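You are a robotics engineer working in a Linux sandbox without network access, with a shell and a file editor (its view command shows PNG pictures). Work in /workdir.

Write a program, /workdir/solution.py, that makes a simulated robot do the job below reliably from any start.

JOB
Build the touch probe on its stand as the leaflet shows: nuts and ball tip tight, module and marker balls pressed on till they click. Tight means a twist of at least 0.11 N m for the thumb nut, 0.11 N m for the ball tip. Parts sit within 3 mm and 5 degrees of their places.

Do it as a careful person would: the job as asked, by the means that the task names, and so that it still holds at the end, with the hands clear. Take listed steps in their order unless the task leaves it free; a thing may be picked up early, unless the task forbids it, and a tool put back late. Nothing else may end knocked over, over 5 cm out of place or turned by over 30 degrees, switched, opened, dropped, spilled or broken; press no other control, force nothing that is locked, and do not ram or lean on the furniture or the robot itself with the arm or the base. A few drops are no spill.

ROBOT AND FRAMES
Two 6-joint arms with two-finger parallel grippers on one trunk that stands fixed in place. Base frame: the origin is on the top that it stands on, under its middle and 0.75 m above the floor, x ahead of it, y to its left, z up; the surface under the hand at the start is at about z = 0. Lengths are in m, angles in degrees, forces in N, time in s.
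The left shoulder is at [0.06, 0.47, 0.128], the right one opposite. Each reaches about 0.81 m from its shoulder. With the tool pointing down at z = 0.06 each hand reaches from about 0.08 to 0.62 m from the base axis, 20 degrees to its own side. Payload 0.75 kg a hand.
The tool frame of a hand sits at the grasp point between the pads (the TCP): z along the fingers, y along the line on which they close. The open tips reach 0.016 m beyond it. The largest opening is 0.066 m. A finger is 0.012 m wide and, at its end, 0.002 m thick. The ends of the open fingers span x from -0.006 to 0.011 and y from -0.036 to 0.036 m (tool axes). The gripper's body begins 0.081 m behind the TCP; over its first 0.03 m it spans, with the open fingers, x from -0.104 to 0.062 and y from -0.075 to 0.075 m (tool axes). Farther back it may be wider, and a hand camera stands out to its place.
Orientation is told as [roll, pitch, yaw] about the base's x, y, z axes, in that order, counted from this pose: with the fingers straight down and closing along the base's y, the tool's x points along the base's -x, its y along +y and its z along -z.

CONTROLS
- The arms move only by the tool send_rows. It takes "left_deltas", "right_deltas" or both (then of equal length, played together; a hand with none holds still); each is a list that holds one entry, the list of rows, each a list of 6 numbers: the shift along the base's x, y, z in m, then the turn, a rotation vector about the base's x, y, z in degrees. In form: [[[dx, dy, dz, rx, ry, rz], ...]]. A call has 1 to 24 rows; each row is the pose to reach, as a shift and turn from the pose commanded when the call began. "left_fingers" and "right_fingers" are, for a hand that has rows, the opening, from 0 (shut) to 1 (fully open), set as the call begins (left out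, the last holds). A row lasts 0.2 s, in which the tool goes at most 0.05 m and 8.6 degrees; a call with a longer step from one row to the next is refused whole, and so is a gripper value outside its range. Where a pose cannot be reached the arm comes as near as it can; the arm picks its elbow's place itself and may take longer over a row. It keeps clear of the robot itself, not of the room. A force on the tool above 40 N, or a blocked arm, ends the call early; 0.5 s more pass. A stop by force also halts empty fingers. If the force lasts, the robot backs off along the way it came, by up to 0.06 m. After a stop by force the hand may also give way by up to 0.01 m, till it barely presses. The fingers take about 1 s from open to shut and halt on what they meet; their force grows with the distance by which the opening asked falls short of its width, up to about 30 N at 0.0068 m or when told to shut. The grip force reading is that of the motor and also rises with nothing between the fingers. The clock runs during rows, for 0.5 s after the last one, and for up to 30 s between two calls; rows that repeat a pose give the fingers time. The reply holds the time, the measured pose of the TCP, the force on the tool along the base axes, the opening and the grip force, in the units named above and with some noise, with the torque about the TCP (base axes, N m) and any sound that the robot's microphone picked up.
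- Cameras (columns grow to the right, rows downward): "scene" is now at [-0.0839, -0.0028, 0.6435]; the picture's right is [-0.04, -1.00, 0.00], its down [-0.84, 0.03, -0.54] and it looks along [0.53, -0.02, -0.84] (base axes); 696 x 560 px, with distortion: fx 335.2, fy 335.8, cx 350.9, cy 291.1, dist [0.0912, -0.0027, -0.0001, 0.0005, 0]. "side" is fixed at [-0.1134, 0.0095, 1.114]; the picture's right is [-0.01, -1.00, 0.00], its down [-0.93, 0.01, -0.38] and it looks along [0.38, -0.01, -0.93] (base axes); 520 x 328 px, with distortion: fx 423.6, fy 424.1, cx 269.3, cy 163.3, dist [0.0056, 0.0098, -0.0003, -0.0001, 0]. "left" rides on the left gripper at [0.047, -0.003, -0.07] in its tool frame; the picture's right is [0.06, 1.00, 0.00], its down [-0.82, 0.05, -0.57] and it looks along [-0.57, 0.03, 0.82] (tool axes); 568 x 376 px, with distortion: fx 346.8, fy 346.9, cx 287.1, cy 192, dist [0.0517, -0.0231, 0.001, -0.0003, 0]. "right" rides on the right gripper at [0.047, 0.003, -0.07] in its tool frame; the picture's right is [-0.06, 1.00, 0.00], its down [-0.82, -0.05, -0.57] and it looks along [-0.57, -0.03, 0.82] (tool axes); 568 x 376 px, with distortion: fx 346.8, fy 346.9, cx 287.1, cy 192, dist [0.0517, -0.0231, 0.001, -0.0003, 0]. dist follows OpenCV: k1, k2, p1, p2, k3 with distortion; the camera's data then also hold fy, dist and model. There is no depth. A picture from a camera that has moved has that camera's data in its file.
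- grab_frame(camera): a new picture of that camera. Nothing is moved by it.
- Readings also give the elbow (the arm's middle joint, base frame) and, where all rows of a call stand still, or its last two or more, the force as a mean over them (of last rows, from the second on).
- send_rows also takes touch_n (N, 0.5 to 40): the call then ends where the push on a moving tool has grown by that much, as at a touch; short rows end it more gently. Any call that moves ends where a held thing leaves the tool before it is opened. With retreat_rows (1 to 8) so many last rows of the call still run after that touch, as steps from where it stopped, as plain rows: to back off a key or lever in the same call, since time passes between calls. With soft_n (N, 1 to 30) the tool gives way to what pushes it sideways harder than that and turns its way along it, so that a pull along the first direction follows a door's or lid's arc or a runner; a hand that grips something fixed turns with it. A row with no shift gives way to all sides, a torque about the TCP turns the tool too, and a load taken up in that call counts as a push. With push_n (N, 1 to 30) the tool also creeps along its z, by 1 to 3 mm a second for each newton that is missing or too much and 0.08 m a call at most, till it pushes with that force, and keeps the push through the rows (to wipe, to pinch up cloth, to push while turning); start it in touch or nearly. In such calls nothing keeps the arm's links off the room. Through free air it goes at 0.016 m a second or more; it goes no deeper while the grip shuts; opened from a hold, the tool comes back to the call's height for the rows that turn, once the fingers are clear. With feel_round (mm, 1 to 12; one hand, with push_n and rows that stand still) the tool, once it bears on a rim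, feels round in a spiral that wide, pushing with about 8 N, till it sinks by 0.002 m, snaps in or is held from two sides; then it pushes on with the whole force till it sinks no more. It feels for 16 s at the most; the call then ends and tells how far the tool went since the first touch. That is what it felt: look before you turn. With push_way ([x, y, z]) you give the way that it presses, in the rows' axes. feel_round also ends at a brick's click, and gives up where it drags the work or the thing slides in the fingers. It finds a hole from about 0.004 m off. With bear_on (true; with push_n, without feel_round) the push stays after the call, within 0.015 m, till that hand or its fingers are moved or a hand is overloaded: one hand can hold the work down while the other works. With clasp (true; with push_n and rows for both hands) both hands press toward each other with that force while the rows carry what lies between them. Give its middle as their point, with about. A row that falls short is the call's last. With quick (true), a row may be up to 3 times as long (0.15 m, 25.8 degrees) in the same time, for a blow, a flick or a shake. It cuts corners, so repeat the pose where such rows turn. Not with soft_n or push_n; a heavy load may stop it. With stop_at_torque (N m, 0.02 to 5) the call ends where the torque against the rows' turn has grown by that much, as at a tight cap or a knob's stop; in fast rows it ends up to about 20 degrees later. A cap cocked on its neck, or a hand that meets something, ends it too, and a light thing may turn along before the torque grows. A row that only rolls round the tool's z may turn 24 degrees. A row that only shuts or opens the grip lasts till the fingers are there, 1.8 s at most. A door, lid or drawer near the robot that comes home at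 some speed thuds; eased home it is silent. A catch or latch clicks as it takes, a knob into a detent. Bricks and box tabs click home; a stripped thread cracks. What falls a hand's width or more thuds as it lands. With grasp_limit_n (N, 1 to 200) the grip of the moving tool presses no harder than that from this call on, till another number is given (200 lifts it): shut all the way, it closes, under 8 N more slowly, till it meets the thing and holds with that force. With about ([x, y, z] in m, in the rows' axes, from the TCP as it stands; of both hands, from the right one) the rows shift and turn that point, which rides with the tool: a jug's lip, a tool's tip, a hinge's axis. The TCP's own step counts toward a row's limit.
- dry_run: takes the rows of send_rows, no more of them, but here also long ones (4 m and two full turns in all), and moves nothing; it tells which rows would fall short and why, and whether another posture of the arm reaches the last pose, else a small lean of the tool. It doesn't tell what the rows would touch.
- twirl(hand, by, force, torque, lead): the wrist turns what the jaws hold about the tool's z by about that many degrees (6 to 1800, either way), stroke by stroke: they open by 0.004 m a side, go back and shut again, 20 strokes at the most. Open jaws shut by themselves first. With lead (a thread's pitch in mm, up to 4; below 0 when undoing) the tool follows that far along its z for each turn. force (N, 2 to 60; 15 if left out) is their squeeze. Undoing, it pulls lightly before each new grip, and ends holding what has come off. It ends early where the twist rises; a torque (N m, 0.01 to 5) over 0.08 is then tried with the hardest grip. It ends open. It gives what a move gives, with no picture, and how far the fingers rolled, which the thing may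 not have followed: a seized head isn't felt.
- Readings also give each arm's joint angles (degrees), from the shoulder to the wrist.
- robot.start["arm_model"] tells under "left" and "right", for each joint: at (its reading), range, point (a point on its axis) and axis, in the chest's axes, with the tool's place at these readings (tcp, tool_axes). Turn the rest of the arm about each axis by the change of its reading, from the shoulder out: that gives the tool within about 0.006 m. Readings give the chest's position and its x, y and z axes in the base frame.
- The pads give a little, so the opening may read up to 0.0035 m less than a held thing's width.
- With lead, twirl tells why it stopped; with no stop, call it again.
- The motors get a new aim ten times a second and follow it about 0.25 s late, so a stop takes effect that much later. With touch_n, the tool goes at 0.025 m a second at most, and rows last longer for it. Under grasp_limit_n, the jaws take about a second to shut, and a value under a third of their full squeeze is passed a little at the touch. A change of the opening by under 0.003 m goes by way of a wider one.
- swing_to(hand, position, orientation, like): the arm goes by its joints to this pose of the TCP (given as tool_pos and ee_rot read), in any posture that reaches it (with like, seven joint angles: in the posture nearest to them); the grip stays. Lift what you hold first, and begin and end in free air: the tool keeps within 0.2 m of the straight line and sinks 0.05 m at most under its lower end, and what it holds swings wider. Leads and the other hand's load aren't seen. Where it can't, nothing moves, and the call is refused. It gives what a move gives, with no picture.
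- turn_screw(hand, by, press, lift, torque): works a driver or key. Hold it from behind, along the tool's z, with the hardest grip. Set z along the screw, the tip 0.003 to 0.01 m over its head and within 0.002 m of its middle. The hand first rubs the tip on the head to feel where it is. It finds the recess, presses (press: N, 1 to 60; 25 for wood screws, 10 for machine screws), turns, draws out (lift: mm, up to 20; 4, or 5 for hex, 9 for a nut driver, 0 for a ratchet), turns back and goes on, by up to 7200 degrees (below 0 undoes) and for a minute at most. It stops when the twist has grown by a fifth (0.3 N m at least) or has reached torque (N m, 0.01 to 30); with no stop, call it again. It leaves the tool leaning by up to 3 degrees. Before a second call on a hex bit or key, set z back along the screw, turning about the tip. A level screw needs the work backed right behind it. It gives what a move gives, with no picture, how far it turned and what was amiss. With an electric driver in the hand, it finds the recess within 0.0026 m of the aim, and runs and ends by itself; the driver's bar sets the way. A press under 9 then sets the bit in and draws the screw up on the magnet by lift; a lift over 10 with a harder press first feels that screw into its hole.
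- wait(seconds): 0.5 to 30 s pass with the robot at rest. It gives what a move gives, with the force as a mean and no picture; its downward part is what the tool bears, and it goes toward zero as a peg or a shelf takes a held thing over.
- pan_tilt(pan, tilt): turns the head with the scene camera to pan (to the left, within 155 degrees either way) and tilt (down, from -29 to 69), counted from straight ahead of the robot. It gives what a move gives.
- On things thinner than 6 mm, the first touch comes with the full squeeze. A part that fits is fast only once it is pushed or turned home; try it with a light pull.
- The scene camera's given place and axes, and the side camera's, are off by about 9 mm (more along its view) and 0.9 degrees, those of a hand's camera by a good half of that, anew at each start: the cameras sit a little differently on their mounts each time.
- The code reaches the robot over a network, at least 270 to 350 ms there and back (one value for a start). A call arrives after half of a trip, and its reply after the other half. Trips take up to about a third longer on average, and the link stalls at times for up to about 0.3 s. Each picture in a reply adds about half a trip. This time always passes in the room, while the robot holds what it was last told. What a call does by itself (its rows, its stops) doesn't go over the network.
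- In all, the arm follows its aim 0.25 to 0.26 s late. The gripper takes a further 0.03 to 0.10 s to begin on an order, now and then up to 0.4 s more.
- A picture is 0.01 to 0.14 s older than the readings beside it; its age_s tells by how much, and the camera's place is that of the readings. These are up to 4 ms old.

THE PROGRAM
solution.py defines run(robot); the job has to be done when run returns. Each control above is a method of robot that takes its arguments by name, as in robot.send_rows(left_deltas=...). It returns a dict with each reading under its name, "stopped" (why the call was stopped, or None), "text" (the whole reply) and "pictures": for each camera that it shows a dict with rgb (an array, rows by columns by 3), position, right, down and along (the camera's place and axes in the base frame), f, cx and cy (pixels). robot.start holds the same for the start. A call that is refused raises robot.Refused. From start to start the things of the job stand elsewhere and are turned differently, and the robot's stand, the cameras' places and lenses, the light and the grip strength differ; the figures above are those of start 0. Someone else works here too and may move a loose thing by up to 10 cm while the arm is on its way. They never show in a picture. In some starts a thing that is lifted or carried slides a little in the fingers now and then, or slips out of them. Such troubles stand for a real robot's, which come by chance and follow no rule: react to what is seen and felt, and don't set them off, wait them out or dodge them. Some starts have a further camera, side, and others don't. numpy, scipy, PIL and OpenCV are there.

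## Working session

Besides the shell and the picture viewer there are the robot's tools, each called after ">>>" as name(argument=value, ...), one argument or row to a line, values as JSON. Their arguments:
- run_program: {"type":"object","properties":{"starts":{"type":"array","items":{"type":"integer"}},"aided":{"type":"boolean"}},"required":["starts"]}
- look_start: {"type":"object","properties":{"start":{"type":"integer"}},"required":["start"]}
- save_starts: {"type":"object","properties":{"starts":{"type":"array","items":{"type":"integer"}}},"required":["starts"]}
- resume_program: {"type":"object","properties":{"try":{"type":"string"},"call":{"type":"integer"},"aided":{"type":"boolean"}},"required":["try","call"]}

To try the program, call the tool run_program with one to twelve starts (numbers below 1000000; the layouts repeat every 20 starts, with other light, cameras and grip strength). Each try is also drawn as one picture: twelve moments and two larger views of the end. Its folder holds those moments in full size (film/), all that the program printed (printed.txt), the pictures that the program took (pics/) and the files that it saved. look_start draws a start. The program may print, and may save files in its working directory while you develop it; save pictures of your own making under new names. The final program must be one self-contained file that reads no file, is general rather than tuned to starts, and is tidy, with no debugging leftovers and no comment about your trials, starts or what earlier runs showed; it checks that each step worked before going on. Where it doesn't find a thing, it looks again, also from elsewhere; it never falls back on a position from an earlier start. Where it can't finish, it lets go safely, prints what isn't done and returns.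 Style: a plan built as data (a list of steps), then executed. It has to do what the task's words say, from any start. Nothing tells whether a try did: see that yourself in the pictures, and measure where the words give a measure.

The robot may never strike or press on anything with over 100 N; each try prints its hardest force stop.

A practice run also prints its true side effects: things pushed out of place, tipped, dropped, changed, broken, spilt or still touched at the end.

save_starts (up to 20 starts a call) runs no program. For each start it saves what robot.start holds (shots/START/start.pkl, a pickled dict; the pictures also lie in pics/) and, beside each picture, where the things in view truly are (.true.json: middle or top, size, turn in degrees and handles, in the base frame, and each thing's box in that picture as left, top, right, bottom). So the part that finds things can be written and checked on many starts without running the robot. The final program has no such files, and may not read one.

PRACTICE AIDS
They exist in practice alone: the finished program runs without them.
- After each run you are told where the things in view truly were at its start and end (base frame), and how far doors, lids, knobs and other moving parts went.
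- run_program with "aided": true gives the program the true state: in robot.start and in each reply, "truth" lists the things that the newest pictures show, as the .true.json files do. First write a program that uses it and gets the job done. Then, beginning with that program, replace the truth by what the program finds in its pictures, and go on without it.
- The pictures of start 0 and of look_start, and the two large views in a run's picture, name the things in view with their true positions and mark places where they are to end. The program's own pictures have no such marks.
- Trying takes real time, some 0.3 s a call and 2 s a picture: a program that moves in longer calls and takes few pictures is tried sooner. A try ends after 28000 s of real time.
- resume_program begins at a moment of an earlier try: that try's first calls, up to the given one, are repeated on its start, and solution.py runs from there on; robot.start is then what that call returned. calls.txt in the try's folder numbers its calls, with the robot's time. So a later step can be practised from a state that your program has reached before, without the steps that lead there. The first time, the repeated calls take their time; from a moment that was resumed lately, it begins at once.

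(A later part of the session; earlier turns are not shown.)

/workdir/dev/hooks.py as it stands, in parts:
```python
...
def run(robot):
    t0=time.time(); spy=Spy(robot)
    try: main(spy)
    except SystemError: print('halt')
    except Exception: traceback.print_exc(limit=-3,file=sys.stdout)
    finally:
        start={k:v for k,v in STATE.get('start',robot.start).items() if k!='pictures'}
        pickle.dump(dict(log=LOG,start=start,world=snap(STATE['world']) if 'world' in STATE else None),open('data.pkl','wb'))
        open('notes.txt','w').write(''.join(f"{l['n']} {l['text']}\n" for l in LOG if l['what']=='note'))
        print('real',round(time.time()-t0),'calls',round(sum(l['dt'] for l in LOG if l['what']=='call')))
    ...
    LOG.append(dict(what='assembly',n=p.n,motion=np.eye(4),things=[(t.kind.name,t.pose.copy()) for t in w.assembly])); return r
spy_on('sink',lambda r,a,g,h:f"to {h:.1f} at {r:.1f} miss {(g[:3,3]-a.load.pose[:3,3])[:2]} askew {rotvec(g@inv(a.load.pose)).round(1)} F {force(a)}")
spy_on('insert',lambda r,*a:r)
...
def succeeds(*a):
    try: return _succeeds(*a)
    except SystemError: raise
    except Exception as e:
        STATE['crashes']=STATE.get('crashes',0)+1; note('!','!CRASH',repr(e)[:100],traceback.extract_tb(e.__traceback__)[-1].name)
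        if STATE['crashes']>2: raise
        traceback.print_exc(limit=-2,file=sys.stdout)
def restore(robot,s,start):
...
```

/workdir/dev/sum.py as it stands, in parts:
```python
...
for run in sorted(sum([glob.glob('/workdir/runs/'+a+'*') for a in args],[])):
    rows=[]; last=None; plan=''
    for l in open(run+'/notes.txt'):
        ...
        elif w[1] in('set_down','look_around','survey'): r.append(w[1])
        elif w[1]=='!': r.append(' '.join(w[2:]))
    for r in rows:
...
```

>>> run_program(
  starts=[61,62,64,65,67,68,70,71,73,75,76,79],
  aided=true,
)

```text
start 61: the program ran to its end; ended at 435 s after 199 calls; force stops 0; side effects: probe cell1 is still touched; picture: runs/026_start61/film.png
truly, at the start (base frame, m): sensor ring middle [0.452, 0.464, 0.012], turned 99.0 degrees; load cell middle [0.207, -0.245, 0.007], turned 116.0 degrees; load cell middle [0.514, -0.171, 0.007], turned 102.0 degrees; load cell middle [0.434, -0.408, 0.015], turned 78.0 degrees; tool plate middle [0.332, 0.167, 0.054], turned -150.0 degrees; spring bush middle [0.289, 0.055, 0.005], turned -85.0 degrees; spring bush middle [0.421, -0.192, 0.005], turned -159.0 degrees; spring bush middle [0.212, -0.434, 0.005], turned -84.0 degrees; probe stem middle [0.197, -0.524, 0.01], turned 121.0 degrees; marker star middle [0.236, 0.336, 0.015], turned 161.0 degrees; amplifier module middle [0.335, 0.054, 0.012], turned -28.0 degrees; thumb nut middle [0.398, -0.503, 0.016], turned 144.0 degrees; thumb nut middle [0.234, -0.072, 0.008], turned 23.0 degrees; thumb nut middle [0.34, -0.556, 0.008], turned -149.0 degrees; ball tip middle [0.589, -0.337, 0.024], turned 88.0 degrees; marker ball middle [0.261, -0.416, 0.02], turned -149.0 degrees
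truly, at the end (base frame, m): sensor ring middle [0.329, -0.05, 0.042], turned 30.0 degrees; load cell middle [0.207, -0.245, 0.007], turned 116.0 degrees; load cell middle [0.193, -0.161, 0.007], turned -63.0 degrees; load cell middle [0.434, -0.408, 0.015], turned 78.0 degrees; tool plate middle [0.332, 0.167, 0.054], turned -150.0 degrees; spring bush middle [0.289, 0.055, 0.005], turned -85.0 degrees; spring bush middle [0.421, -0.192, 0.005], turned -159.0 degrees; spring bush middle [0.212, -0.434, 0.005], turned -84.0 degrees; probe stem middle [0.197, -0.524, 0.01], turned 121.0 degrees; marker star middle [0.236, 0.336, 0.015], turned 161.0 degrees; amplifier module middle [0.33, -0.05, 0.042], turned -90.0 degrees; thumb nut middle [0.398, -0.503, 0.016], turned 144.0 degrees; thumb nut middle [0.234, -0.072, 0.008], turned 23.0 degrees; thumb nut middle [0.34, -0.556, 0.008], turned -149.0 degrees; ball tip middle [0.589, -0.337, 0.024], turned 88.0 degrees; marker ball middle [0.261, -0.416, 0.02], turned -149.0 degrees
Traceback (most recent call last):
  File "solution.py", line 1558, in set_down
    sink(arm, goal, -2, stride=6)
    ~~~~^^^^^^^^^^^^^^^^^^^^^^^^^
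  File "solution.py", line 1839, in g
    r=f(*a,**k); note(name,show(r,*a,**k)); return r
                           ~~~~^^^^^^^^^^
TypeError: <lambda>() got an unexpected keyword argument 'stride'
Traceback (most recent call last):
  File "solution.py", line 1558, in set_down
    sink(arm, goal, -2, stride=6)
    ~~~~^^^^^^^^^^^^^^^^^^^^^^^^^
  File "solution.py", line 1839, in g
    r=f(*a,**k); note(name,show(r,*a,**k)); return r
                           ~~~~^^^^^^^^^^
TypeError: <lambda>() got an unexpected keyword argument 'stride'
Traceback (most recent call last):
  File "solution.py", line 1839, in g
    r=f(*a,**k); note(name,show(r,*a,**k)); return r
  File "solution.py", line 1558, in set_down
    sink(arm, goal, -2, stride=6)
    ~~~~^^^^^^^^^^^^^^^^^^^^^^^^^
  File "solution.py", line 1839, in g
    r=f(*a,**k); note(name,show(r,*a,**k)); return r
                           ~~~~^^^^^^^^^^
TypeError: <lambda>() got an unexpected keyword argument 'stride'
real 1015 calls 586

start 62: the program did not end by itself; ended at 213 s after 107 calls; force stops 0; side effects: none; picture: runs/026_start62/film.png
truly, at the start (base frame, m): sensor ring middle [0.368, 0.239, 0.014], turned 7.0 degrees; load cell middle [0.397, -0.49, 0.015], turned 102.0 degrees; load cell middle [0.535, -0.008, 0.007], turned -61.0 degrees; load cell middle [0.488, -0.323, 0.015], turned -8.0 degrees; tool plate middle [0.466, 0.091, 0.046], turned 78.0 degrees; spring bush middle [0.43, -0.234, 0.008], turned -3.0 degrees; spring bush middle [0.468, -0.029, 0.005], turned -154.0 degrees; spring bush middle [0.523, -0.256, 0.005], turned -17.0 degrees; probe stem middle [0.228, -0.289, 0.028], turned 175.0 degrees; marker star middle [0.199, 0.257, 0.011], turned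 -43.0 degrees; amplifier module middle [0.324, 0.333, 0.02], turned -63.0 degrees; thumb nut middle [0.256, -0.334, 0.016], turned -26.0 degrees; thumb nut middle [0.318, -0.21, 0.008], turned -162.0 degrees; thumb nut middle [0.346, -0.306, 0.016], turned -60.0 degrees; ball tip middle [0.386, -0.399, 0.032], turned 12.0 degrees; marker ball middle [0.294, -0.41, 0.02], turned -179.0 degrees
truly, at the end (base frame, m): sensor ring middle [0.368, 0.239, 0.014], turned 7.0 degrees; load cell middle [0.397, -0.49, 0.015], turned 102.0 degrees; load cell middle [0.535, -0.008, 0.007], turned -61.0 degrees; load cell middle [0.488, -0.323, 0.015], turned -8.0 degrees; tool plate middle [0.466, 0.091, 0.046], turned 78.0 degrees; spring bush middle [0.43, -0.234, 0.008], turned -3.0 degrees; spring bush middle [0.468, -0.029, 0.005], turned -154.0 degrees; spring bush middle [0.523, -0.256, 0.005], turned -17.0 degrees; probe stem middle [0.228, -0.289, 0.028], turned 175.0 degrees; marker star middle [0.199, 0.257, 0.011], turned -43.0 degrees; amplifier module middle [0.324, 0.333, 0.02], turned -63.0 degrees; thumb nut middle [0.256, -0.334, 0.016], turned -26.0 degrees; thumb nut middle [0.318, -0.21, 0.008], turned -162.0 degrees; thumb nut middle [0.346, -0.306, 0.016], turned -60.0 degrees; ball tip middle [0.386, -0.399, 0.032], turned 12.0 degrees; marker ball middle [0.294, -0.41, 0.02], turned -179.0 degrees

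start 64: the program ran to its end; ended at 443 s after 208 calls; force stops 0; side effects: probe cell2 is still touched; picture: runs/026_start64/film.png
truly, at the start (base frame, m): sensor ring middle [0.417, 0.459, 0.011], turned -163.0 degrees; load cell middle [0.48, -0.024, 0.007], turned 141.0 degrees; load cell middle [0.414, -0.405, 0.015], turned -45.0 degrees; load cell middle [0.573, -0.345, 0.007], turned 84.0 degrees; tool plate middle [0.392, 0.182, 0.054], turned 78.0 degrees; spring bush middle [0.335, -0.391, 0.013], turned -151.0 degrees; spring bush middle [0.456, -0.433, 0.013], turned -18.0 degrees; spring bush middle [0.555, -0.406, 0.005], turned 20.0 degrees; probe stem middle [0.374, -0.569, 0.028], turned 98.0 degrees; marker star middle [0.242, 0.156, 0.016], turned 69.0 degrees; amplifier module middle [0.414, 0.088, 0.012], turned 9.0 degrees; thumb nut middle [0.466, -0.154, 0.008], turned -138.0 degrees; thumb nut middle [0.451, -0.529, 0.01], turned 0.0 degrees; thumb nut middle [0.244, -0.23, 0.008], turned -172.0 degrees; ball tip middle [0.385, -0.289, 0.032], turned 91.0 degrees; marker ball middle [0.515, -0.094, 0.012], turned 107.0 degrees
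truly, at the end (base frame, m): sensor ring middle [0.33, -0.051, 0.042], turned 30.0 degrees; load cell middle [0.48, -0.024, 0.007], turned 141.0 degrees; load cell middle [0.414, -0.405, 0.015], turned -45.0 degrees; load cell middle [0.39, -0.198, 0.007], turned 100.0 degrees; tool plate middle [0.392, 0.182, 0.054], turned 78.0 degrees; spring bush middle [0.335, -0.391, 0.013], turned -151.0 degrees; spring bush middle [0.456, -0.433, 0.013], turned -18.0 degrees; spring bush middle [0.555, -0.406, 0.005], turned 20.0 degrees; probe stem middle [0.374, -0.569, 0.028], turned 98.0 degrees; marker star middle [0.242, 0.156, 0.016], turned 69.0 degrees; amplifier module middle [0.33, -0.05, 0.042], turned -89.0 degrees; thumb nut middle [0.466, -0.154, 0.008], turned -138.0 degrees; thumb nut middle [0.451, -0.529, 0.01], turned 0.0 degrees; thumb nut middle [0.244, -0.23, 0.008], turned -172.0 degrees; ball tip middle [0.385, -0.289, 0.032], turned 91.0 degrees; marker ball middle [0.515, -0.094, 0.012], turned 107.0 degrees
Traceback (most recent call last):
  File "solution.py", line 1558, in set_down
    sink(arm, goal, -2, stride=6)
    ~~~~^^^^^^^^^^^^^^^^^^^^^^^^^
  File "solution.py", line 1839, in g
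    r=f(*a,**k); note(name,show(r,*a,**k)); return r
                           ~~~~^^^^^^^^^^
TypeError: <lambda>() got an unexpected keyword argument 'stride'
Traceback (most recent call last):
  File "solution.py", line 1558, in set_down
    sink(arm, goal, -2, stride=6)
    ~~~~^^^^^^^^^^^^^^^^^^^^^^^^^
  File "solution.py", line 1839, in g
    r=f(*a,**k); note(name,show(r,*a,**k)); return r
                           ~~~~^^^^^^^^^^
TypeError: <lambda>() got an unexpected keyword argument 'stride'
Traceback (most recent call last):
  File "solution.py", line 1839, in g
    r=f(*a,**k); note(name,show(r,*a,**k)); return r
  File "solution.py", line 1558, in set_down
    sink(arm, goal, -2, stride=6)
    ~~~~^^^^^^^^^^^^^^^^^^^^^^^^^
  File "solution.py", line 1839, in g
    r=f(*a,**k); note(name,show(r,*a,**k)); return r
                           ~~~~^^^^^^^^^^
TypeError: <lambda>() got an unexpected keyword argument 'stride'
real 917 calls 547

start 65: the program ran to its end; ended at 888 s after 404 calls; force stops 0; side effects: probe nut2 is still touched; picture: runs/026_start65/film.png
truly, at the start (base frame, m): sensor ring middle [0.317, 0.445, 0.014], turned 158.0 degrees; load cell middle [0.175, -0.041, 0.007], turned -60.0 degrees; load cell middle [0.396, -0.092, 0.007], turned -158.0 degrees; load cell middle [0.188, -0.427, 0.007], turned -71.0 degrees; tool plate middle [0.398, 0.218, 0.052], turned -113.0 degrees; spring bush middle [0.172, -0.18, 0.005], turned -109.0 degrees; spring bush middle [0.181, -0.23, 0.005], turned 164.0 degrees; spring bush middle [0.177, -0.316, 0.005], turned 169.0 degrees; probe stem middle [0.354, -0.069, 0.028], turned -23.0 degrees; marker star middle [0.203, 0.224, 0.015], turned -33.0 degrees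; amplifier module middle [0.236, 0.346, 0.02], turned 80.0 degrees; thumb nut middle [0.497, -0.263, 0.008], turned 111.0 degrees; thumb nut middle [0.297, -0.217, 0.016], turned -175.0 degrees; thumb nut middle [0.395, -0.256, 0.016], turned 103.0 degrees; ball tip middle [0.42, -0.107, 0.01], turned -180.0 degrees; marker ball middle [0.213, -0.374, 0.02], turned -94.0 degrees
truly, at the end (base frame, m): sensor ring middle [0.282, 0.042, 0.042], turned 24.0 degrees; load cell middle [0.248, 0.046, 0.05], turned -49.0 degrees; load cell middle [0.302, 0.07, 0.05], turned -29.0 degrees; load cell middle [0.296, 0.012, 0.05], turned 179.0 degrees; tool plate middle [0.282, 0.042, 0.103], turned -96.0 degrees; spring bush middle [0.267, 0.075, 0.069], turned -176.0 degrees; spring bush middle [0.261, 0.013, 0.069], turned -145.0 degrees; spring bush middle [0.317, 0.038, 0.069], turned 91.0 degrees; probe stem middle [0.354, -0.069, 0.028], turned -23.0 degrees; marker star middle [0.203, 0.224, 0.015], turned -33.0 degrees; amplifier module middle [0.282, 0.042, 0.042], turned 85.0 degrees; thumb nut middle [0.497, -0.263, 0.008], turned 111.0 degrees; thumb nut middle [0.297, -0.217, 0.016], turned -175.0 degrees; thumb nut middle [0.127, 0.049, 0.008], turned -55.0 degrees; ball tip middle [0.42, -0.107, 0.01], turned -180.0 degrees; marker ball middle [0.213, -0.374, 0.02], turned -94.0 degrees
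Traceback (most recent call last):
  File "solution.py", line 1558, in set_down
    sink(arm, goal, -2, stride=6)
    ~~~~^^^^^^^^^^^^^^^^^^^^^^^^^
  File "solution.py", line 1839, in g
    r=f(*a,**k); note(name,show(r,*a,**k)); return r
                           ~~~~^^^^^^^^^^
TypeError: <lambda>() got an unexpected keyword argument 'stride'
Traceback (most recent call last):
  File "solution.py", line 1558, in set_down
    sink(arm, goal, -2, stride=6)
    ~~~~^^^^^^^^^^^^^^^^^^^^^^^^^
  File "solution.py", line 1839, in g
    r=f(*a,**k); note(name,show(r,*a,**k)); return r
                           ~~~~^^^^^^^^^^
TypeError: <lambda>() got an unexpected keyword argument 'stride'
Traceback (most recent call last):
  File "solution.py", line 1839, in g
    r=f(*a,**k); note(name,show(r,*a,**k)); return r
  File "solution.py", line 1558, in set_down
    sink(arm, goal, -2, stride=6)
    ~~~~^^^^^^^^^^^^^^^^^^^^^^^^^
  File "solution.py", line 1839, in g
    r=f(*a,**k); note(name,show(r,*a,**k)); return r
                           ~~~~^^^^^^^^^^
TypeError: <lambda>() got an unexpected keyword argument 'stride'
real 1809 calls 1273

start 67: the program ran to its end; ended at 675 s after 312 calls; force stops 0; side effects: probe tip is still touched; picture: runs/026_start67/film.png
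truly, at the start (base frame, m): sensor ring middle [0.283, 0.186, 0.014], turned 35.0 degrees; load cell middle [0.222, -0.445, 0.007], turned 7.0 degrees; load cell middle [0.435, -0.173, 0.007], turned -102.0 degrees; load cell middle [0.255, -0.364, 0.015], turned -85.0 degrees; tool plate middle [0.416, 0.412, 0.054], turned 11.0 degrees; spring bush middle [0.494, -0.261, 0.013], turned 134.0 degrees; spring bush middle [0.441, -0.393, 0.013], turned 12.0 degrees; spring bush middle [0.33, -0.26, 0.013], turned 86.0 degrees; probe stem middle [0.345, -0.507, 0.036], turned 95.0 degrees; marker star middle [0.241, 0.412, 0.015], turned -85.0 degrees; amplifier module middle [0.379, 0.28, 0.02], turned 130.0 degrees; thumb nut middle [0.204, -0.358, 0.008], turned 70.0 degrees; thumb nut middle [0.449, -0.443, 0.016], turned -43.0 degrees; thumb nut middle [0.525, -0.313, 0.01], turned -90.0 degrees; ball tip middle [0.348, -0.591, 0.024], turned -2.0 degrees; marker ball middle [0.199, -0.017, 0.012], turned 153.0 degrees
truly, at the end (base frame, m): sensor ring middle [0.331, -0.05, 0.042], turned 30.0 degrees; load cell middle [0.296, -0.05, 0.05], turned 82.0 degrees; load cell middle [0.348, -0.02, 0.05], turned 169.0 degrees; load cell middle [0.255, -0.364, 0.015], turned -85.0 degrees; tool plate middle [0.416, 0.412, 0.054], turned 11.0 degrees; spring bush middle [0.494, -0.261, 0.013], turned 134.0 degrees; spring bush middle [0.441, -0.393, 0.013], turned 12.0 degrees; spring bush middle [0.33, -0.26, 0.013], turned 86.0 degrees; probe stem middle [0.345, -0.507, 0.036], turned 95.0 degrees; marker star middle [0.241, 0.412, 0.015], turned -85.0 degrees; amplifier module middle [0.33, -0.05, 0.042], turned 91.0 degrees; thumb nut middle [0.204,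 -0.358, 0.008], turned 70.0 degrees; thumb nut middle [0.449, -0.443, 0.016], turned -43.0 degrees; thumb nut middle [0.525, -0.313, 0.01], turned -90.0 degrees; ball tip middle [0.133, -0.141, 0.026], turned 88.0 degrees; marker ball middle [0.199, -0.017, 0.012], turned 153.0 degrees
Traceback (most recent call last):
  File "solution.py", line 1558, in set_down
    sink(arm, goal, -2, stride=6)
    ~~~~^^^^^^^^^^^^^^^^^^^^^^^^^
  File "solution.py", line 1839, in g
    r=f(*a,**k); note(name,show(r,*a,**k)); return r
                           ~~~~^^^^^^^^^^
TypeError: <lambda>() got an unexpected keyword argument 'stride'
Traceback (most recent call last):
  File "solution.py", line 1558, in set_down
    sink(arm, goal, -2, stride=6)
    ~~~~^^^^^^^^^^^^^^^^^^^^^^^^^
  File "solution.py", line 1839, in g
    r=f(*a,**k); note(name,show(r,*a,**k)); return r
                           ~~~~^^^^^^^^^^
TypeError: <lambda>() got an unexpected keyword argument 'stride'
Traceback (most recent call last):
  File "solution.py", line 1839, in g
    r=f(*a,**k); note(name,show(r,*a,**k)); return r
  File "solution.py", line 1558, in set_down
    sink(arm, goal, -2, stride=6)
    ~~~~^^^^^^^^^^^^^^^^^^^^^^^^^
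  File "solution.py", line 1839, in g
    r=f(*a,**k); note(name,show(r,*a,**k)); return r
                           ~~~~^^^^^^^^^^
TypeError: <lambda>() got an unexpected keyword argument 'stride'
real 1398 calls 884

start 68: the program ran to its end; ended at 446 s after 213 calls; force stops 0; side effects: none; picture: runs/026_start68/film.png
truly, at the start (base frame, m): sensor ring middle [0.228, 0.467, 0.012], turned 18.0 degrees; load cell middle [0.527, 0.12, 0.007], turned -35.0 degrees; load cell middle [0.493, -0.105, 0.007], turned 139.0 degrees; load cell middle [0.244, -0.181, 0.015], turned -116.0 degrees; tool plate middle [0.417, 0.495, 0.054], turned 162.0 degrees; spring bush middle [0.309, 0.16, 0.005], turned -163.0 degrees; spring bush middle [0.487, 0.066, 0.005], turned -170.0 degrees; spring bush middle [0.547, -0.46, 0.005], turned 12.0 degrees; probe stem middle [0.208, -0.126, 0.028], turned 66.0 degrees; marker star middle [0.465, 0.235, 0.014], turned -82.0 degrees; amplifier module middle [0.323, 0.31, 0.021], turned -37.0 degrees; thumb nut middle [0.475, 0.013, 0.008], turned -44.0 degrees; thumb nut middle [0.357, -0.193, 0.016], turned 138.0 degrees; thumb nut middle [0.44, -0.385, 0.016], turned -167.0 degrees; ball tip middle [0.508, -0.346, 0.032], turned 167.0 degrees; marker ball middle [0.465, -0.328, 0.02], turned 119.0 degrees
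truly, at the end (base frame, m): sensor ring middle [0.228, 0.467, 0.012], turned 18.0 degrees; load cell middle [0.527, 0.12, 0.007], turned -35.0 degrees; load cell middle [0.493, -0.105, 0.007], turned 139.0 degrees; load cell middle [0.244, -0.181, 0.015], turned -116.0 degrees; tool plate middle [0.417, 0.495, 0.054], turned 162.0 degrees; spring bush middle [0.309, 0.16, 0.005], turned -163.0 degrees; spring bush middle [0.487, 0.066, 0.005], turned -170.0 degrees; spring bush middle [0.547, -0.46, 0.005], turned 12.0 degrees; probe stem middle [0.208, -0.126, 0.028], turned 66.0 degrees; marker star middle [0.465, 0.235, 0.014], turned -82.0 degrees; amplifier module middle [0.323, 0.31, 0.021], turned -37.0 degrees; thumb nut middle [0.475, 0.013, 0.008], turned -44.0 degrees; thumb nut middle [0.357, -0.193, 0.016], turned 138.0 degrees; thumb nut middle [0.44, -0.385, 0.016], turned -167.0 degrees; ball tip middle [0.508, -0.346, 0.032], turned 167.0 degrees; marker ball middle [0.465, -0.328, 0.02], turned 119.0 degrees
not done: amplifier module
real 1006 calls 506

start 70: the program ran to its end; ended at 765 s after 342 calls; force stops 0; side effects: probe bush1 is still touched; picture: runs/026_start70/film.png
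truly, at the start (base frame, m): sensor ring middle [0.436, 0.272, 0.014], turned -76.0 degrees; load cell middle [0.492, -0.584, 0.007], turned 23.0 degrees; load cell middle [0.436, -0.087, 0.007], turned -173.0 degrees; load cell middle [0.381, -0.511, 0.015], turned -64.0 degrees; tool plate middle [0.445, 0.13, 0.054], turned -107.0 degrees; spring bush middle [0.406, -0.232, 0.005], turned 143.0 degrees; spring bush middle [0.527, -0.018, 0.005], turned 165.0 degrees; spring bush middle [0.491, -0.323, 0.013], turned -94.0 degrees; probe stem middle [0.291, -0.449, 0.036], turned 143.0 degrees; marker star middle [0.258, 0.19, 0.015], turned 9.0 degrees; amplifier module middle [0.241, 0.281, 0.014], turned 48.0 degrees; thumb nut middle [0.485, -0.506, 0.016], turned -22.0 degrees; thumb nut middle [0.465, -0.031, 0.008], turned 70.0 degrees; thumb nut middle [0.258, -0.27, 0.016], turned -63.0 degrees; ball tip middle [0.274, -0.5, 0.032], turned 146.0 degrees; marker ball middle [0.202, -0.287, 0.012], turned -113.0 degrees
truly, at the end (base frame, m): sensor ring middle [0.33, -0.05, 0.042], turned -89.0 degrees; load cell middle [0.296, -0.051, 0.05], turned -111.0 degrees; load cell middle [0.347, -0.021, 0.05], turned 98.0 degrees; load cell middle [0.348, -0.079, 0.05], turned -4.0 degrees; tool plate middle [0.33, -0.051, 0.103], turned -90.0 degrees; spring bush middle [0.406, -0.232, 0.005], turned 143.0 degrees; spring bush middle [0.324, -0.202, 0.006], turned -13.0 degrees; spring bush middle [0.366, -0.05, 0.069], turned 58.0 degrees; probe stem middle [0.291, -0.449, 0.036], turned 143.0 degrees; marker star middle [0.258, 0.19, 0.015], turned 9.0 degrees; amplifier module middle [0.33, -0.05, 0.042], turned -90.0 degrees; thumb nut middle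 [0.485, -0.506, 0.016], turned -22.0 degrees; thumb nut middle [0.465, -0.031, 0.008], turned 70.0 degrees; thumb nut middle [0.258, -0.27, 0.016], turned -63.0 degrees; ball tip middle [0.274, -0.5, 0.032], turned 146.0 degrees; marker ball middle [0.202, -0.287, 0.012], turned -113.0 degrees
Traceback (most recent call last):
  File "solution.py", line 1558, in set_down
    sink(arm, goal, -2, stride=6)
    ~~~~^^^^^^^^^^^^^^^^^^^^^^^^^
  File "solution.py", line 1839, in g
    r=f(*a,**k); note(name,show(r,*a,**k)); return r
                           ~~~~^^^^^^^^^^
TypeError: <lambda>() got an unexpected keyword argument 'stride'
Traceback (most recent call last):
  File "solution.py", line 1558, in set_down
    sink(arm, goal, -2, stride=6)
    ~~~~^^^^^^^^^^^^^^^^^^^^^^^^^
  File "solution.py", line 1839, in g
    r=f(*a,**k); note(name,show(r,*a,**k)); return r
                           ~~~~^^^^^^^^^^
TypeError: <lambda>() got an unexpected keyword argument 'stride'
Traceback (most recent call last):
  File "solution.py", line 1839, in g
    r=f(*a,**k); note(name,show(r,*a,**k)); return r
  File "solution.py", line 1558, in set_down
    sink(arm, goal, -2, stride=6)
    ~~~~^^^^^^^^^^^^^^^^^^^^^^^^^
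  File "solution.py", line 1839, in g
    r=f(*a,**k); note(name,show(r,*a,**k)); return r
                           ~~~~^^^^^^^^^^
TypeError: <lambda>() got an unexpected keyword argument 'stride'
real 1363 calls 977

start 71: the program did not end by itself; ended at 210 s after 107 calls; force stops 0; side effects: none; picture: runs/026_start71/film.png
truly, at the start (base frame, m): sensor ring middle [0.224, 0.379, 0.012], turned -103.0 degrees; load cell middle [0.346, -0.161, 0.007], turned -142.0 degrees; load cell middle [0.27, -0.326, 0.015], turned -175.0 degrees; load cell middle [0.493, -0.093, 0.007], turned 107.0 degrees; tool plate middle [0.457, 0.441, 0.052], turned 29.0 degrees; spring bush middle [0.514, -0.277, 0.013], turned -15.0 degrees; spring bush middle [0.447, -0.195, 0.005], turned 120.0 degrees; spring bush middle [0.294, -0.459, 0.013], turned 34.0 degrees; probe stem middle [0.431, -0.485, 0.036], turned 88.0 degrees; marker star middle [0.187, 0.206, 0.01], turned -61.0 degrees; amplifier module middle [0.308, 0.1, 0.012], turned 157.0 degrees; thumb nut middle [0.511, -0.458, 0.016], turned -1.0 degrees; thumb nut middle [0.331, -0.436, 0.016], turned -94.0 degrees; thumb nut middle [0.533, -0.315, 0.01], turned -92.0 degrees; ball tip middle [0.205, -0.417, 0.024], turned 145.0 degrees; marker ball middle [0.397, -0.417, 0.02], turned 148.0 degrees
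truly, at the end (base frame, m): sensor ring middle [0.224, 0.379, 0.012], turned -103.0 degrees; load cell middle [0.346, -0.161, 0.007], turned -142.0 degrees; load cell middle [0.27, -0.326, 0.015], turned -175.0 degrees; load cell middle [0.493, -0.093, 0.007], turned 107.0 degrees; tool plate middle [0.457, 0.441, 0.052], turned 29.0 degrees; spring bush middle [0.514, -0.277, 0.013], turned -15.0 degrees; spring bush middle [0.447, -0.195, 0.005], turned 120.0 degrees; spring bush middle [0.294, -0.459, 0.013], turned 34.0 degrees; probe stem middle [0.431, -0.485, 0.036], turned 88.0 degrees; marker star middle [0.187, 0.206, 0.01], turned -61.0 degrees; amplifier module middle [0.308, 0.1, 0.012], turned 157.0 degrees; thumb nut middle [0.511, -0.458, 0.016], turned -1.0 degrees; thumb nut middle [0.331, -0.436, 0.016], turned -94.0 degrees; thumb nut middle [0.533, -0.315, 0.01], turned -92.0 degrees; ball tip middle [0.205, -0.417, 0.024], turned 145.0 degrees; marker ball middle [0.397, -0.417, 0.02], turned 148.0 degrees

start 73: the program ran to its end; ended at 452 s after 217 calls; force stops 0; side effects: probe cell2 is still touched; picture: runs/026_start73/film.png
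truly, at the start (base frame, m): sensor ring middle [0.345, 0.466, 0.014], turned -92.0 degrees; load cell middle [0.395, -0.331, 0.015], turned -2.0 degrees; load cell middle [0.514, -0.24, 0.007], turned 15.0 degrees; load cell middle [0.335, -0.089, 0.007], turned -176.0 degrees; tool plate middle [0.302, 0.189, 0.046], turned 72.0 degrees; spring bush middle [0.208, -0.463, 0.005], turned 82.0 degrees; spring bush middle [0.433, -0.191, 0.013], turned 175.0 degrees; spring bush middle [0.343, -0.332, 0.013], turned -107.0 degrees; probe stem middle [0.403, -0.378, 0.036], turned 58.0 degrees; marker star middle [0.154, 0.322, 0.011], turned 174.0 degrees; amplifier module middle [0.216, 0.488, 0.02], turned 9.0 degrees; thumb nut middle [0.492, -0.311, 0.008], turned -171.0 degrees; thumb nut middle [0.444, 0.101, 0.008], turned -105.0 degrees; thumb nut middle [0.374, -0.133, 0.01], turned 2.0 degrees; ball tip middle [0.484, -0.159, 0.024], turned 96.0 degrees; marker ball middle [0.155, -0.17, 0.012], turned -50.0 degrees
truly, at the end (base frame, m): sensor ring middle [0.28, 0.049, 0.042], turned 150.0 degrees; load cell middle [0.395, -0.331, 0.015], turned -2.0 degrees; load cell middle [0.606, -0.233, 0.007], turned 14.0 degrees; load cell middle [0.13, 0.07, 0.008], turned -86.0 degrees; tool plate middle [0.302, 0.189, 0.046], turned 72.0 degrees; spring bush middle [0.208, -0.463, 0.005], turned 82.0 degrees; spring bush middle [0.433, -0.191, 0.013], turned 175.0 degrees; spring bush middle [0.343, -0.332, 0.013], turned -107.0 degrees; probe stem middle [0.403, -0.378, 0.036], turned 58.0 degrees; marker star middle [0.154, 0.322, 0.011], turned 174.0 degrees; amplifier module middle [0.28, 0.05, 0.042], turned -90.0 degrees; thumb nut middle [0.492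, -0.311, 0.008], turned -171.0 degrees; thumb nut middle [0.444, 0.101, 0.008], turned -105.0 degrees; thumb nut middle [0.374, -0.133, 0.01], turned 2.0 degrees; ball tip middle [0.484, -0.159, 0.024], turned 96.0 degrees; marker ball middle [0.155, -0.17, 0.012], turned -50.0 degrees
Traceback (most recent call last):
  File "solution.py", line 1558, in set_down
    sink(arm, goal, -2, stride=6)
    ~~~~^^^^^^^^^^^^^^^^^^^^^^^^^
  File "solution.py", line 1839, in g
    r=f(*a,**k); note(name,show(r,*a,**k)); return r
                           ~~~~^^^^^^^^^^
TypeError: <lambda>() got an unexpected keyword argument 'stride'
Traceback (most recent call last):
  File "solution.py", line 1558, in set_down
    sink(arm, goal, -2, stride=6)
    ~~~~^^^^^^^^^^^^^^^^^^^^^^^^^
  File "solution.py", line 1839, in g
    r=f(*a,**k); note(name,show(r,*a,**k)); return r
                           ~~~~^^^^^^^^^^
TypeError: <lambda>() got an unexpected keyword argument 'stride'
Traceback (most recent call last):
  File "solution.py", line 1839, in g
    r=f(*a,**k); note(name,show(r,*a,**k)); return r
  File "solution.py", line 1558, in set_down
    sink(arm, goal, -2, stride=6)
    ~~~~^^^^^^^^^^^^^^^^^^^^^^^^^
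  File "solution.py", line 1839, in g
    r=f(*a,**k); note(name,show(r,*a,**k)); return r
                           ~~~~^^^^^^^^^^
TypeError: <lambda>() got an unexpected keyword argument 'stride'
real 935 calls 568

start 75: the program ran to its end; ended at 308 s after 145 calls; force stops 0; side effects: probe module is still touched; picture: runs/026_start75/film.png
truly, at the start (base frame, m): sensor ring middle [0.324, 0.416, 0.014], turned 1.0 degrees; load cell middle [0.326, -0.231, 0.01], turned -2.0 degrees; load cell middle [0.456, -0.103, 0.007], turned 45.0 degrees; load cell middle [0.273, -0.334, 0.015], turned 34.0 degrees; tool plate middle [0.48, -0.008, 0.046], turned -157.0 degrees; spring bush middle [0.39, -0.526, 0.008], turned -4.0 degrees; spring bush middle [0.524, -0.31, 0.005], turned -141.0 degrees; spring bush middle [0.396, -0.235, 0.005], turned -68.0 degrees; probe stem middle [0.25, -0.447, 0.036], turned -165.0 degrees; marker star middle [0.362, 0.226, 0.015], turned 26.0 degrees; amplifier module middle [0.209, 0.34, 0.01], turned 114.0 degrees; thumb nut middle [0.568, -0.345, 0.008], turned -178.0 degrees; thumb nut middle [0.295, -0.172, 0.008], turned 139.0 degrees; thumb nut middle [0.204, -0.32, 0.008], turned 147.0 degrees; ball tip middle [0.451, -0.496, 0.032], turned -108.0 degrees; marker ball middle [0.443, -0.321, 0.02], turned 112.0 degrees
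truly, at the end (base frame, m): sensor ring middle [0.324, 0.416, 0.014], turned 1.0 degrees; load cell middle [0.326, -0.231, 0.01], turned -2.0 degrees; load cell middle [0.456, -0.103, 0.007], turned 45.0 degrees; load cell middle [0.273, -0.334, 0.015], turned 34.0 degrees; tool plate middle [0.48, -0.008, 0.046], turned -157.0 degrees; spring bush middle [0.39, -0.526, 0.008], turned -4.0 degrees; spring bush middle [0.524, -0.31, 0.005], turned -141.0 degrees; spring bush middle [0.396, -0.235, 0.005], turned -68.0 degrees; probe stem middle [0.25, -0.447, 0.036], turned -165.0 degrees; marker star middle [0.362, 0.226, 0.015], turned 26.0 degrees; amplifier module middle [0.148, 0.035, 0.01], turned 119.0 degrees; thumb nut middle [0.568, -0.345, 0.008], turned -178.0 degrees; thumb nut middle [0.295, -0.172, 0.008], turned 139.0 degrees; thumb nut middle [0.204, -0.32, 0.008], turned 147.0 degrees; ball tip middle [0.451, -0.496, 0.032], turned -108.0 degrees; marker ball middle [0.443, -0.321, 0.02], turned 112.0 degrees
Traceback (most recent call last):
  File "solution.py", line 1558, in set_down
    sink(arm, goal, -2, stride=6)
    ~~~~^^^^^^^^^^^^^^^^^^^^^^^^^
  File "solution.py", line 1839, in g
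    r=f(*a,**k); note(name,show(r,*a,**k)); return r
                           ~~~~^^^^^^^^^^
TypeError: <lambda>() got an unexpected keyword argument 'stride'
Traceback (most recent call last):
  File "solution.py", line 1558, in set_down
    sink(arm, goal, -2, stride=6)
    ~~~~^^^^^^^^^^^^^^^^^^^^^^^^^
  File "solution.py", line 1839, in g
    r=f(*a,**k); note(name,show(r,*a,**k)); return r
                           ~~~~^^^^^^^^^^
TypeError: <lambda>() got an unexpected keyword argument 'stride'
Traceback (most recent call last):
  File "solution.py", line 1839, in g
    r=f(*a,**k); note(name,show(r,*a,**k)); return r
  File "solution.py", line 1558, in set_down
    sink(arm, goal, -2, stride=6)
    ~~~~^^^^^^^^^^^^^^^^^^^^^^^^^
  File "solution.py", line 1839, in g
    r=f(*a,**k); note(name,show(r,*a,**k)); return r
                           ~~~~^^^^^^^^^^
TypeError: <lambda>() got an unexpected keyword argument 'stride'
real 748 calls 366

start 76: the program ran to its end; ended at 300 s after 142 calls; force stops 0; side effects: probe module is still touched; picture: runs/026_start76/film.png
truly, at the start (base frame, m): sensor ring middle [0.443, 0.481, 0.014], turned -85.0 degrees; load cell middle [0.51, -0.079, 0.007], turned -161.0 degrees; load cell middle [0.48, -0.308, 0.015], turned -74.0 degrees; load cell middle [0.425, -0.134, 0.01], turned -100.0 degrees; tool plate middle [0.228, 0.471, 0.054], turned -50.0 degrees; spring bush middle [0.475, -0.252, 0.013], turned -24.0 degrees; spring bush middle [0.214, 0.058, 0.005], turned 30.0 degrees; spring bush middle [0.506, -0.168, 0.013], turned -7.0 degrees; probe stem middle [0.441, -0.455, 0.028], turned -100.0 degrees; marker star middle [0.401, 0.239, 0.015], turned -110.0 degrees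; amplifier module middle [0.308, 0.181, 0.012], turned 10.0 degrees; thumb nut middle [0.58, -0.241, 0.008], turned -158.0 degrees; thumb nut middle [0.453, 0.047, 0.008], turned 27.0 degrees; thumb nut middle [0.326, -0.166, 0.016], turned -72.0 degrees; ball tip middle [0.202, -0.099, 0.024], turned -161.0 degrees; marker ball middle [0.499, -0.03, 0.012], turned 75.0 degrees
truly, at the end (base frame, m): sensor ring middle [0.443, 0.481, 0.014], turned -85.0 degrees; load cell middle [0.51, -0.079, 0.007], turned -161.0 degrees; load cell middle [0.48, -0.308, 0.015], turned -74.0 degrees; load cell middle [0.425, -0.134, 0.01], turned -100.0 degrees; tool plate middle [0.228, 0.471, 0.054], turned -50.0 degrees; spring bush middle [0.475, -0.252, 0.013], turned -24.0 degrees; spring bush middle [0.214, 0.058, 0.005], turned 30.0 degrees; spring bush middle [0.506, -0.168, 0.013], turned -7.0 degrees; probe stem middle [0.441, -0.455, 0.028], turned -100.0 degrees; marker star middle [0.401, 0.239, 0.015], turned -110.0 degrees; amplifier module middle [0.184, 0.169, 0.012], turned -75.0 degrees; thumb nut middle [0.58, -0.241, 0.008], turned -158.0 degrees; thumb nut middle [0.453, 0.047, 0.008], turned 27.0 degrees; thumb nut middle [0.326, -0.166, 0.016], turned -72.0 degrees; ball tip middle [0.202, -0.099, 0.024], turned -161.0 degrees; marker ball middle [0.499, -0.03, 0.012], turned 75.0 degrees
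Traceback (most recent call last):
  File "solution.py", line 1558, in set_down
    sink(arm, goal, -2, stride=6)
    ~~~~^^^^^^^^^^^^^^^^^^^^^^^^^
  File "solution.py", line 1839, in g
    r=f(*a,**k); note(name,show(r,*a,**k)); return r
                           ~~~~^^^^^^^^^^
TypeError: <lambda>() got an unexpected keyword argument 'stride'
Traceback (most recent call last):
  File "solution.py", line 1558, in set_down
    sink(arm, goal, -2, stride=6)
    ~~~~^^^^^^^^^^^^^^^^^^^^^^^^^
  File "solution.py", line 1839, in g
    r=f(*a,**k); note(name,show(r,*a,**k)); return r
                           ~~~~^^^^^^^^^^
TypeError: <lambda>() got an unexpected keyword argument 'stride'
Traceback (most recent call last):
  File "solution.py", line 1839, in g
    r=f(*a,**k); note(name,show(r,*a,**k)); return r
  File "solution.py", line 1558, in set_down
    sink(arm, goal, -2, stride=6)
    ~~~~^^^^^^^^^^^^^^^^^^^^^^^^^
  File "solution.py", line 1839, in g
    r=f(*a,**k); note(name,show(r,*a,**k)); return r
                           ~~~~^^^^^^^^^^
TypeError: <lambda>() got an unexpected keyword argument 'stride'
real 826 calls 358

start 79: the program ran to its end; ended at 953 s after 367 calls; force stops 0; side effects: obstacle was pushed out of place; picture: runs/026_start79/film.png
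truly, at the start (base frame, m): sensor ring middle [0.182, 0.301, 0.012], turned 176.0 degrees; load cell middle [0.328, -0.187, 0.011], turned 23.0 degrees; load cell middle [0.362, -0.282, 0.015], turned -113.0 degrees; load cell middle [0.294, -0.525, 0.007], turned -112.0 degrees; tool plate middle [0.419, 0.042, 0.046], turned -99.0 degrees; spring bush middle [0.447, -0.439, 0.013], turned 41.0 degrees; spring bush middle [0.454, -0.393, 0.013], turned 90.0 degrees; spring bush middle [0.24, -0.421, 0.013], turned -140.0 degrees; probe stem middle [0.384, -0.351, 0.036], turned 176.0 degrees; marker star middle [0.268, 0.183, 0.012], turned 180.0 degrees; amplifier module middle [0.299, 0.383, 0.02], turned -122.0 degrees; thumb nut middle [0.171, -0.351, 0.008], turned 97.0 degrees; thumb nut middle [0.191, -0.2, 0.016], turned 0.0 degrees; thumb nut middle [0.206, -0.247, 0.016], turned 107.0 degrees; ball tip middle [0.201, -0.495, 0.024], turned 1.0 degrees; marker ball middle [0.233, -0.132, 0.012], turned 51.0 degrees
truly, at the end (base frame, m): sensor ring middle [0.28, 0.001, 0.042], turned 30.0 degrees; load cell middle [0.297, -0.029, 0.05], turned 43.0 degrees; load cell middle [0.298, 0.03, 0.05], turned -158.0 degrees; load cell middle [0.247, 0.001, 0.05], turned -8.0 degrees; tool plate middle [0.564, 0.012, 0.024], turned 107.0 degrees; spring bush middle [0.447, -0.439, 0.013], turned 41.0 degrees; spring bush middle [0.454, -0.393, 0.013], turned 90.0 degrees; spring bush middle [0.24, -0.421, 0.013], turned -140.0 degrees; probe stem middle [0.384, -0.351, 0.036], turned 176.0 degrees; marker star middle [0.268, 0.183, 0.012], turned 180.0 degrees; amplifier module middle [0.28, 0.0, 0.042], turned -90.0 degrees; thumb nut middle [0.171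, -0.351, 0.008], turned 97.0 degrees; thumb nut middle [0.191, -0.2, 0.016], turned 0.0 degrees; thumb nut middle [0.206, -0.247, 0.016], turned 107.0 degrees; ball tip middle [0.201, -0.495, 0.024], turned 1.0 degrees; marker ball middle [0.233, -0.132, 0.012], turned 51.0 degrees
not done: tool plate
real 2279 calls 1083
```

```bash
cd /workdir && sed -i "s/spy_on('sink',lambda r,a,g,h:/spy_on('sink',lambda r,a,g,h,**k:/; s/traceback.print_exc(limit=-2,file=sys.stdout)/note('tb',traceback.format_exc(limit=-3))/; s/except Exception: traceback.print_exc(limit=-3,file=sys.stdout)/except Exception as e: note('tb',traceback.format_exc(limit=-4)); print('CRASH',repr(e)[:100])/" dev/hooks.py && ls runs/026_start62 runs/026_start71; cat runs/026_start62/printed.txt | tail -3; tail -2 runs/026_start62/calls.txt | cut -c1-200; free -g | head -2; python dev/sum.py 026 | cut -c1-700
```

```text
runs/026_start62:
calls.txt
film
film.png
pics
printed.txt
solution.py

runs/026_start71:
calls.txt
film
film.png
pics
printed.txt
solution.py
106 211.7 s send_rows
107 212.2 s grab_frame
               total        used        free      shared  buff/cache   available
Mem:               3           0           3           0           0           3
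61:38 module survey |107 L10/c6.7 3.3 click in [-0.3/0.87]
61:133 ring j7/0.85 L10/c12.5 41.7 0.4 in [0.6/0.9]
61:165 cell R40/c8.3 !CRASH TypeError("<lambda>() got an unexpected keyword argument 'stride'") g !CRASH TypeError("<lambda>() got an unexpected keyword argument 'stride'") g !CRASH TypeError("<lambda>() got an unexpected keyword argument 'stride'") gTraceback (most recent call last):
  File "/workdir/dev/sum.py", line 8, in <module>
    for l in open(run+'/notes.txt'):
             ~~~~^^^^^^^^^^^^^^^^^^
FileNotFoundError: [Errno 2] No such file or directory: '/workdir/runs/026_start62/notes.txt'
```

```bash
cd /workdir && dmesg 2>/dev/null | grep -i -E "killed process|oom-kill" | tail -3 | cut -c1-200; sed -i "s|    rows=\[\]; last=None; plan=''|    rows=[]; last=None; plan=''\n    if not glob.glob(run+'/notes.txt'): continue|; s|elif w\[1\]=='!': r.append(' '.join(w\[2:\]))|elif w[1]=='!': r.append(' '.join(w[2:])[:6 if 'stride' in l else 90])|" dev/sum.py; python dev/sum.py 026 | cut -c1-900
```

```text
61:38 module survey |107 L10/c6.7 3.3 click in [-0.3/0.87]
61:133 ring j7/0.85 L10/c12.5 41.7 0.4 in [0.6/0.9]
61:165 cell R40/c8.3 !CRASH !CRASH !CRASH
64:38 module survey |107 L10/c7.2 3.7 click in [-0.4/0.9]
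64:132 ring j6/0.83 L10/c12.5 47.7 41.1 0.9 in [0.6/0.87]
64:170 cell R40/c15.5 !CRASH !CRASH !CRASH
65:38 module survey |107 L10/c5.6 2.4 1.9 click in [0.1/0.76]
65:133 ring L0/c10.6 41.4 1.3 in [0.5/0.78]
65:164 cell R20/c11.3 2.6 in [0.8/0.67]
65:188 cell R0/c7.4 1.5 in [0.8/0.82]
65:211 cell R20/c11.2 2.5 in [0.9/0.76]
65:234 plate j7/0.58 L0/c3.5 20.9 1.1 in [1.1/0.65]
65:265 bush R20/c8.2 13.8 2.7 in [0.4/0.65]
65:290 bush R20/c8.1 13.5 1.8 in [0.1/0.65]
65:317 bush R0/c6.8 19.1 18.9 19.0 19.8 13.3 -0.5 in [-0.4/0.78]
65:351 nut R20/c6.5 9.6 12.6 11.0 (f0.52 x-4 z-2 r0) (A0.67 1,-3) 16.0 11.4 15.2 (A0.32 1,-1) 15.0 14.9 14.8 FAIL (f0.58 x-2 z-1 r-8) !CRASH !CRASH (f0.52 x1 z2 r11) !CRASH
67:38 module survey |107 L10/c6.5 1.8 click in [-0.3/0.87]
67:132 ring L10/c12.9 39.5 0.4 in [0.8/0.81]
67:167 cell R0/c8.5 1.2 0.8 in [0.3/0.7]
67:192 cell j0/0.43 |197 R10/c9.1 1.0 0.9 in [0.5/0.82]
67:219 cell j0/0.43 |223 j0/0.43 |227 j175/0.48 |231 |235 j0/0.43 R0/c17.7 NOPICK |242 j175/0.49 |246 j0/0.42 |250 j174/0.49 R140/c19.5 NOPICK |257 j175/0.48 |261 j0/0.42 R0/c17.2 NOPICK |268 j0/0.41 |272 j0/0.43 R0/c12.7 (f0.42 x-4 z-2 r-23) FAIL !CRASH !CRASH !CRASH
68:38 module survey |107 L0/c5.1 NOPICK |114 L0/c5.1 NOPICK |121 L0/c5.1 NOPICK |128 L0/c5.1 NOPICK |135 L0/c5.1 NOPICK |142 L0/c5.1 NOPICK |149 L0/c5.1 NOPICK |156 L0/c5.1 NOPICK |163 L0/c5.1 NOPICK |170 L0/c5.1 NOPICK |177 L0/c5.1 NOPICK |184 L0/c5.1 NOPICK |191 L0/c5.1 NOPICK |198 L0/c5.1 NOPICK |205 L0/c5.1 NOPICK
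70:38 module survey |107 j37/0.6 L10/c8.5 (f0.72 x1 z3 r0) 4.5 click in [0.2/0.72]
70:133 ring L10/c13.0 47.6 47.4 47.7 41.4 0.4 in [0.7/0.87]
70:179 cell R0/c9.1 1.3 in [1.0/0.8]
70:202 cell R0/c10.3 -0.2 in [0.4/0.79]
70:225 cell R0/c7.1 2.1 in [0.8/0.77]
70:246 plate L20/c5.6 17.7 0.4 in [0.3/0.78]
70:279 bush R20/c9.1 13.0 -1.1 in [0.1/0.76]
70:309 bush R30/c16.1 !CRASH !CRASH !CRASH
73:38 module survey |107 L10/c6.6 3.2 click in [0.1/0.85]
73:133 ring L0/c10.5 41.3 1.5 in [0.7/0.84]
73:166 cell j94/0.2 |171 look_around |179 L20/c10.8 FAIL (f0.76 x-1 z-1 r-8) !CRASH !CRASH !CRASH
75:38 module survey |107 j91/0.65 L130/c12.6 !CRASH !CRASH !CRASH
76:38 module survey |107 L0/c3.5 !CRASH !CRASH !CRASH
79:38 module survey |107 L10/c5.7 3.1 click in [0.1/0.82]
79:132 ring j8/0.82 L0/c11.8 (f0.71 x1 z4 r0) 41.5 0.3 in [-0.3/0.85]
79:164 cell R0/c9.0 1.4 in [0.8/0.79]
79:186 cell R0/c6.5 0.8 in [0.8/0.82]
79:208 cell j33/0.56 R0/c8.1 (f0.74 x0 z0 r4) 4.0 5.3 2.6 in [0.5/0.77]
79:232 plate L10/c5.5 !Mishap ['nd): the held thing left the tool; the comman'] |249 look_around |262 j116/0.57 R130/c16.9 NOPICK |270 j118/0.51 L140/c9.7 NOPICK |286 j118/0.29 |290 look_around |298 j117/0.58 R140/c19.8 NOPICK |307 j118/0.36 R140/c16.4 NOPICK |314 j118/0.37 R130/c18.2 NOPICK |321 j117/0.5 R130/c18.0 NOPICK |328 j118/0.23 |332 look_around |340 j116/0.57 R140/c23.2 NOPICK |347 j117/0.69 R140/c30.4 NOPICK |355 j117/0.4 R140/c34.1 NOPICK |362 j116/0.57
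```

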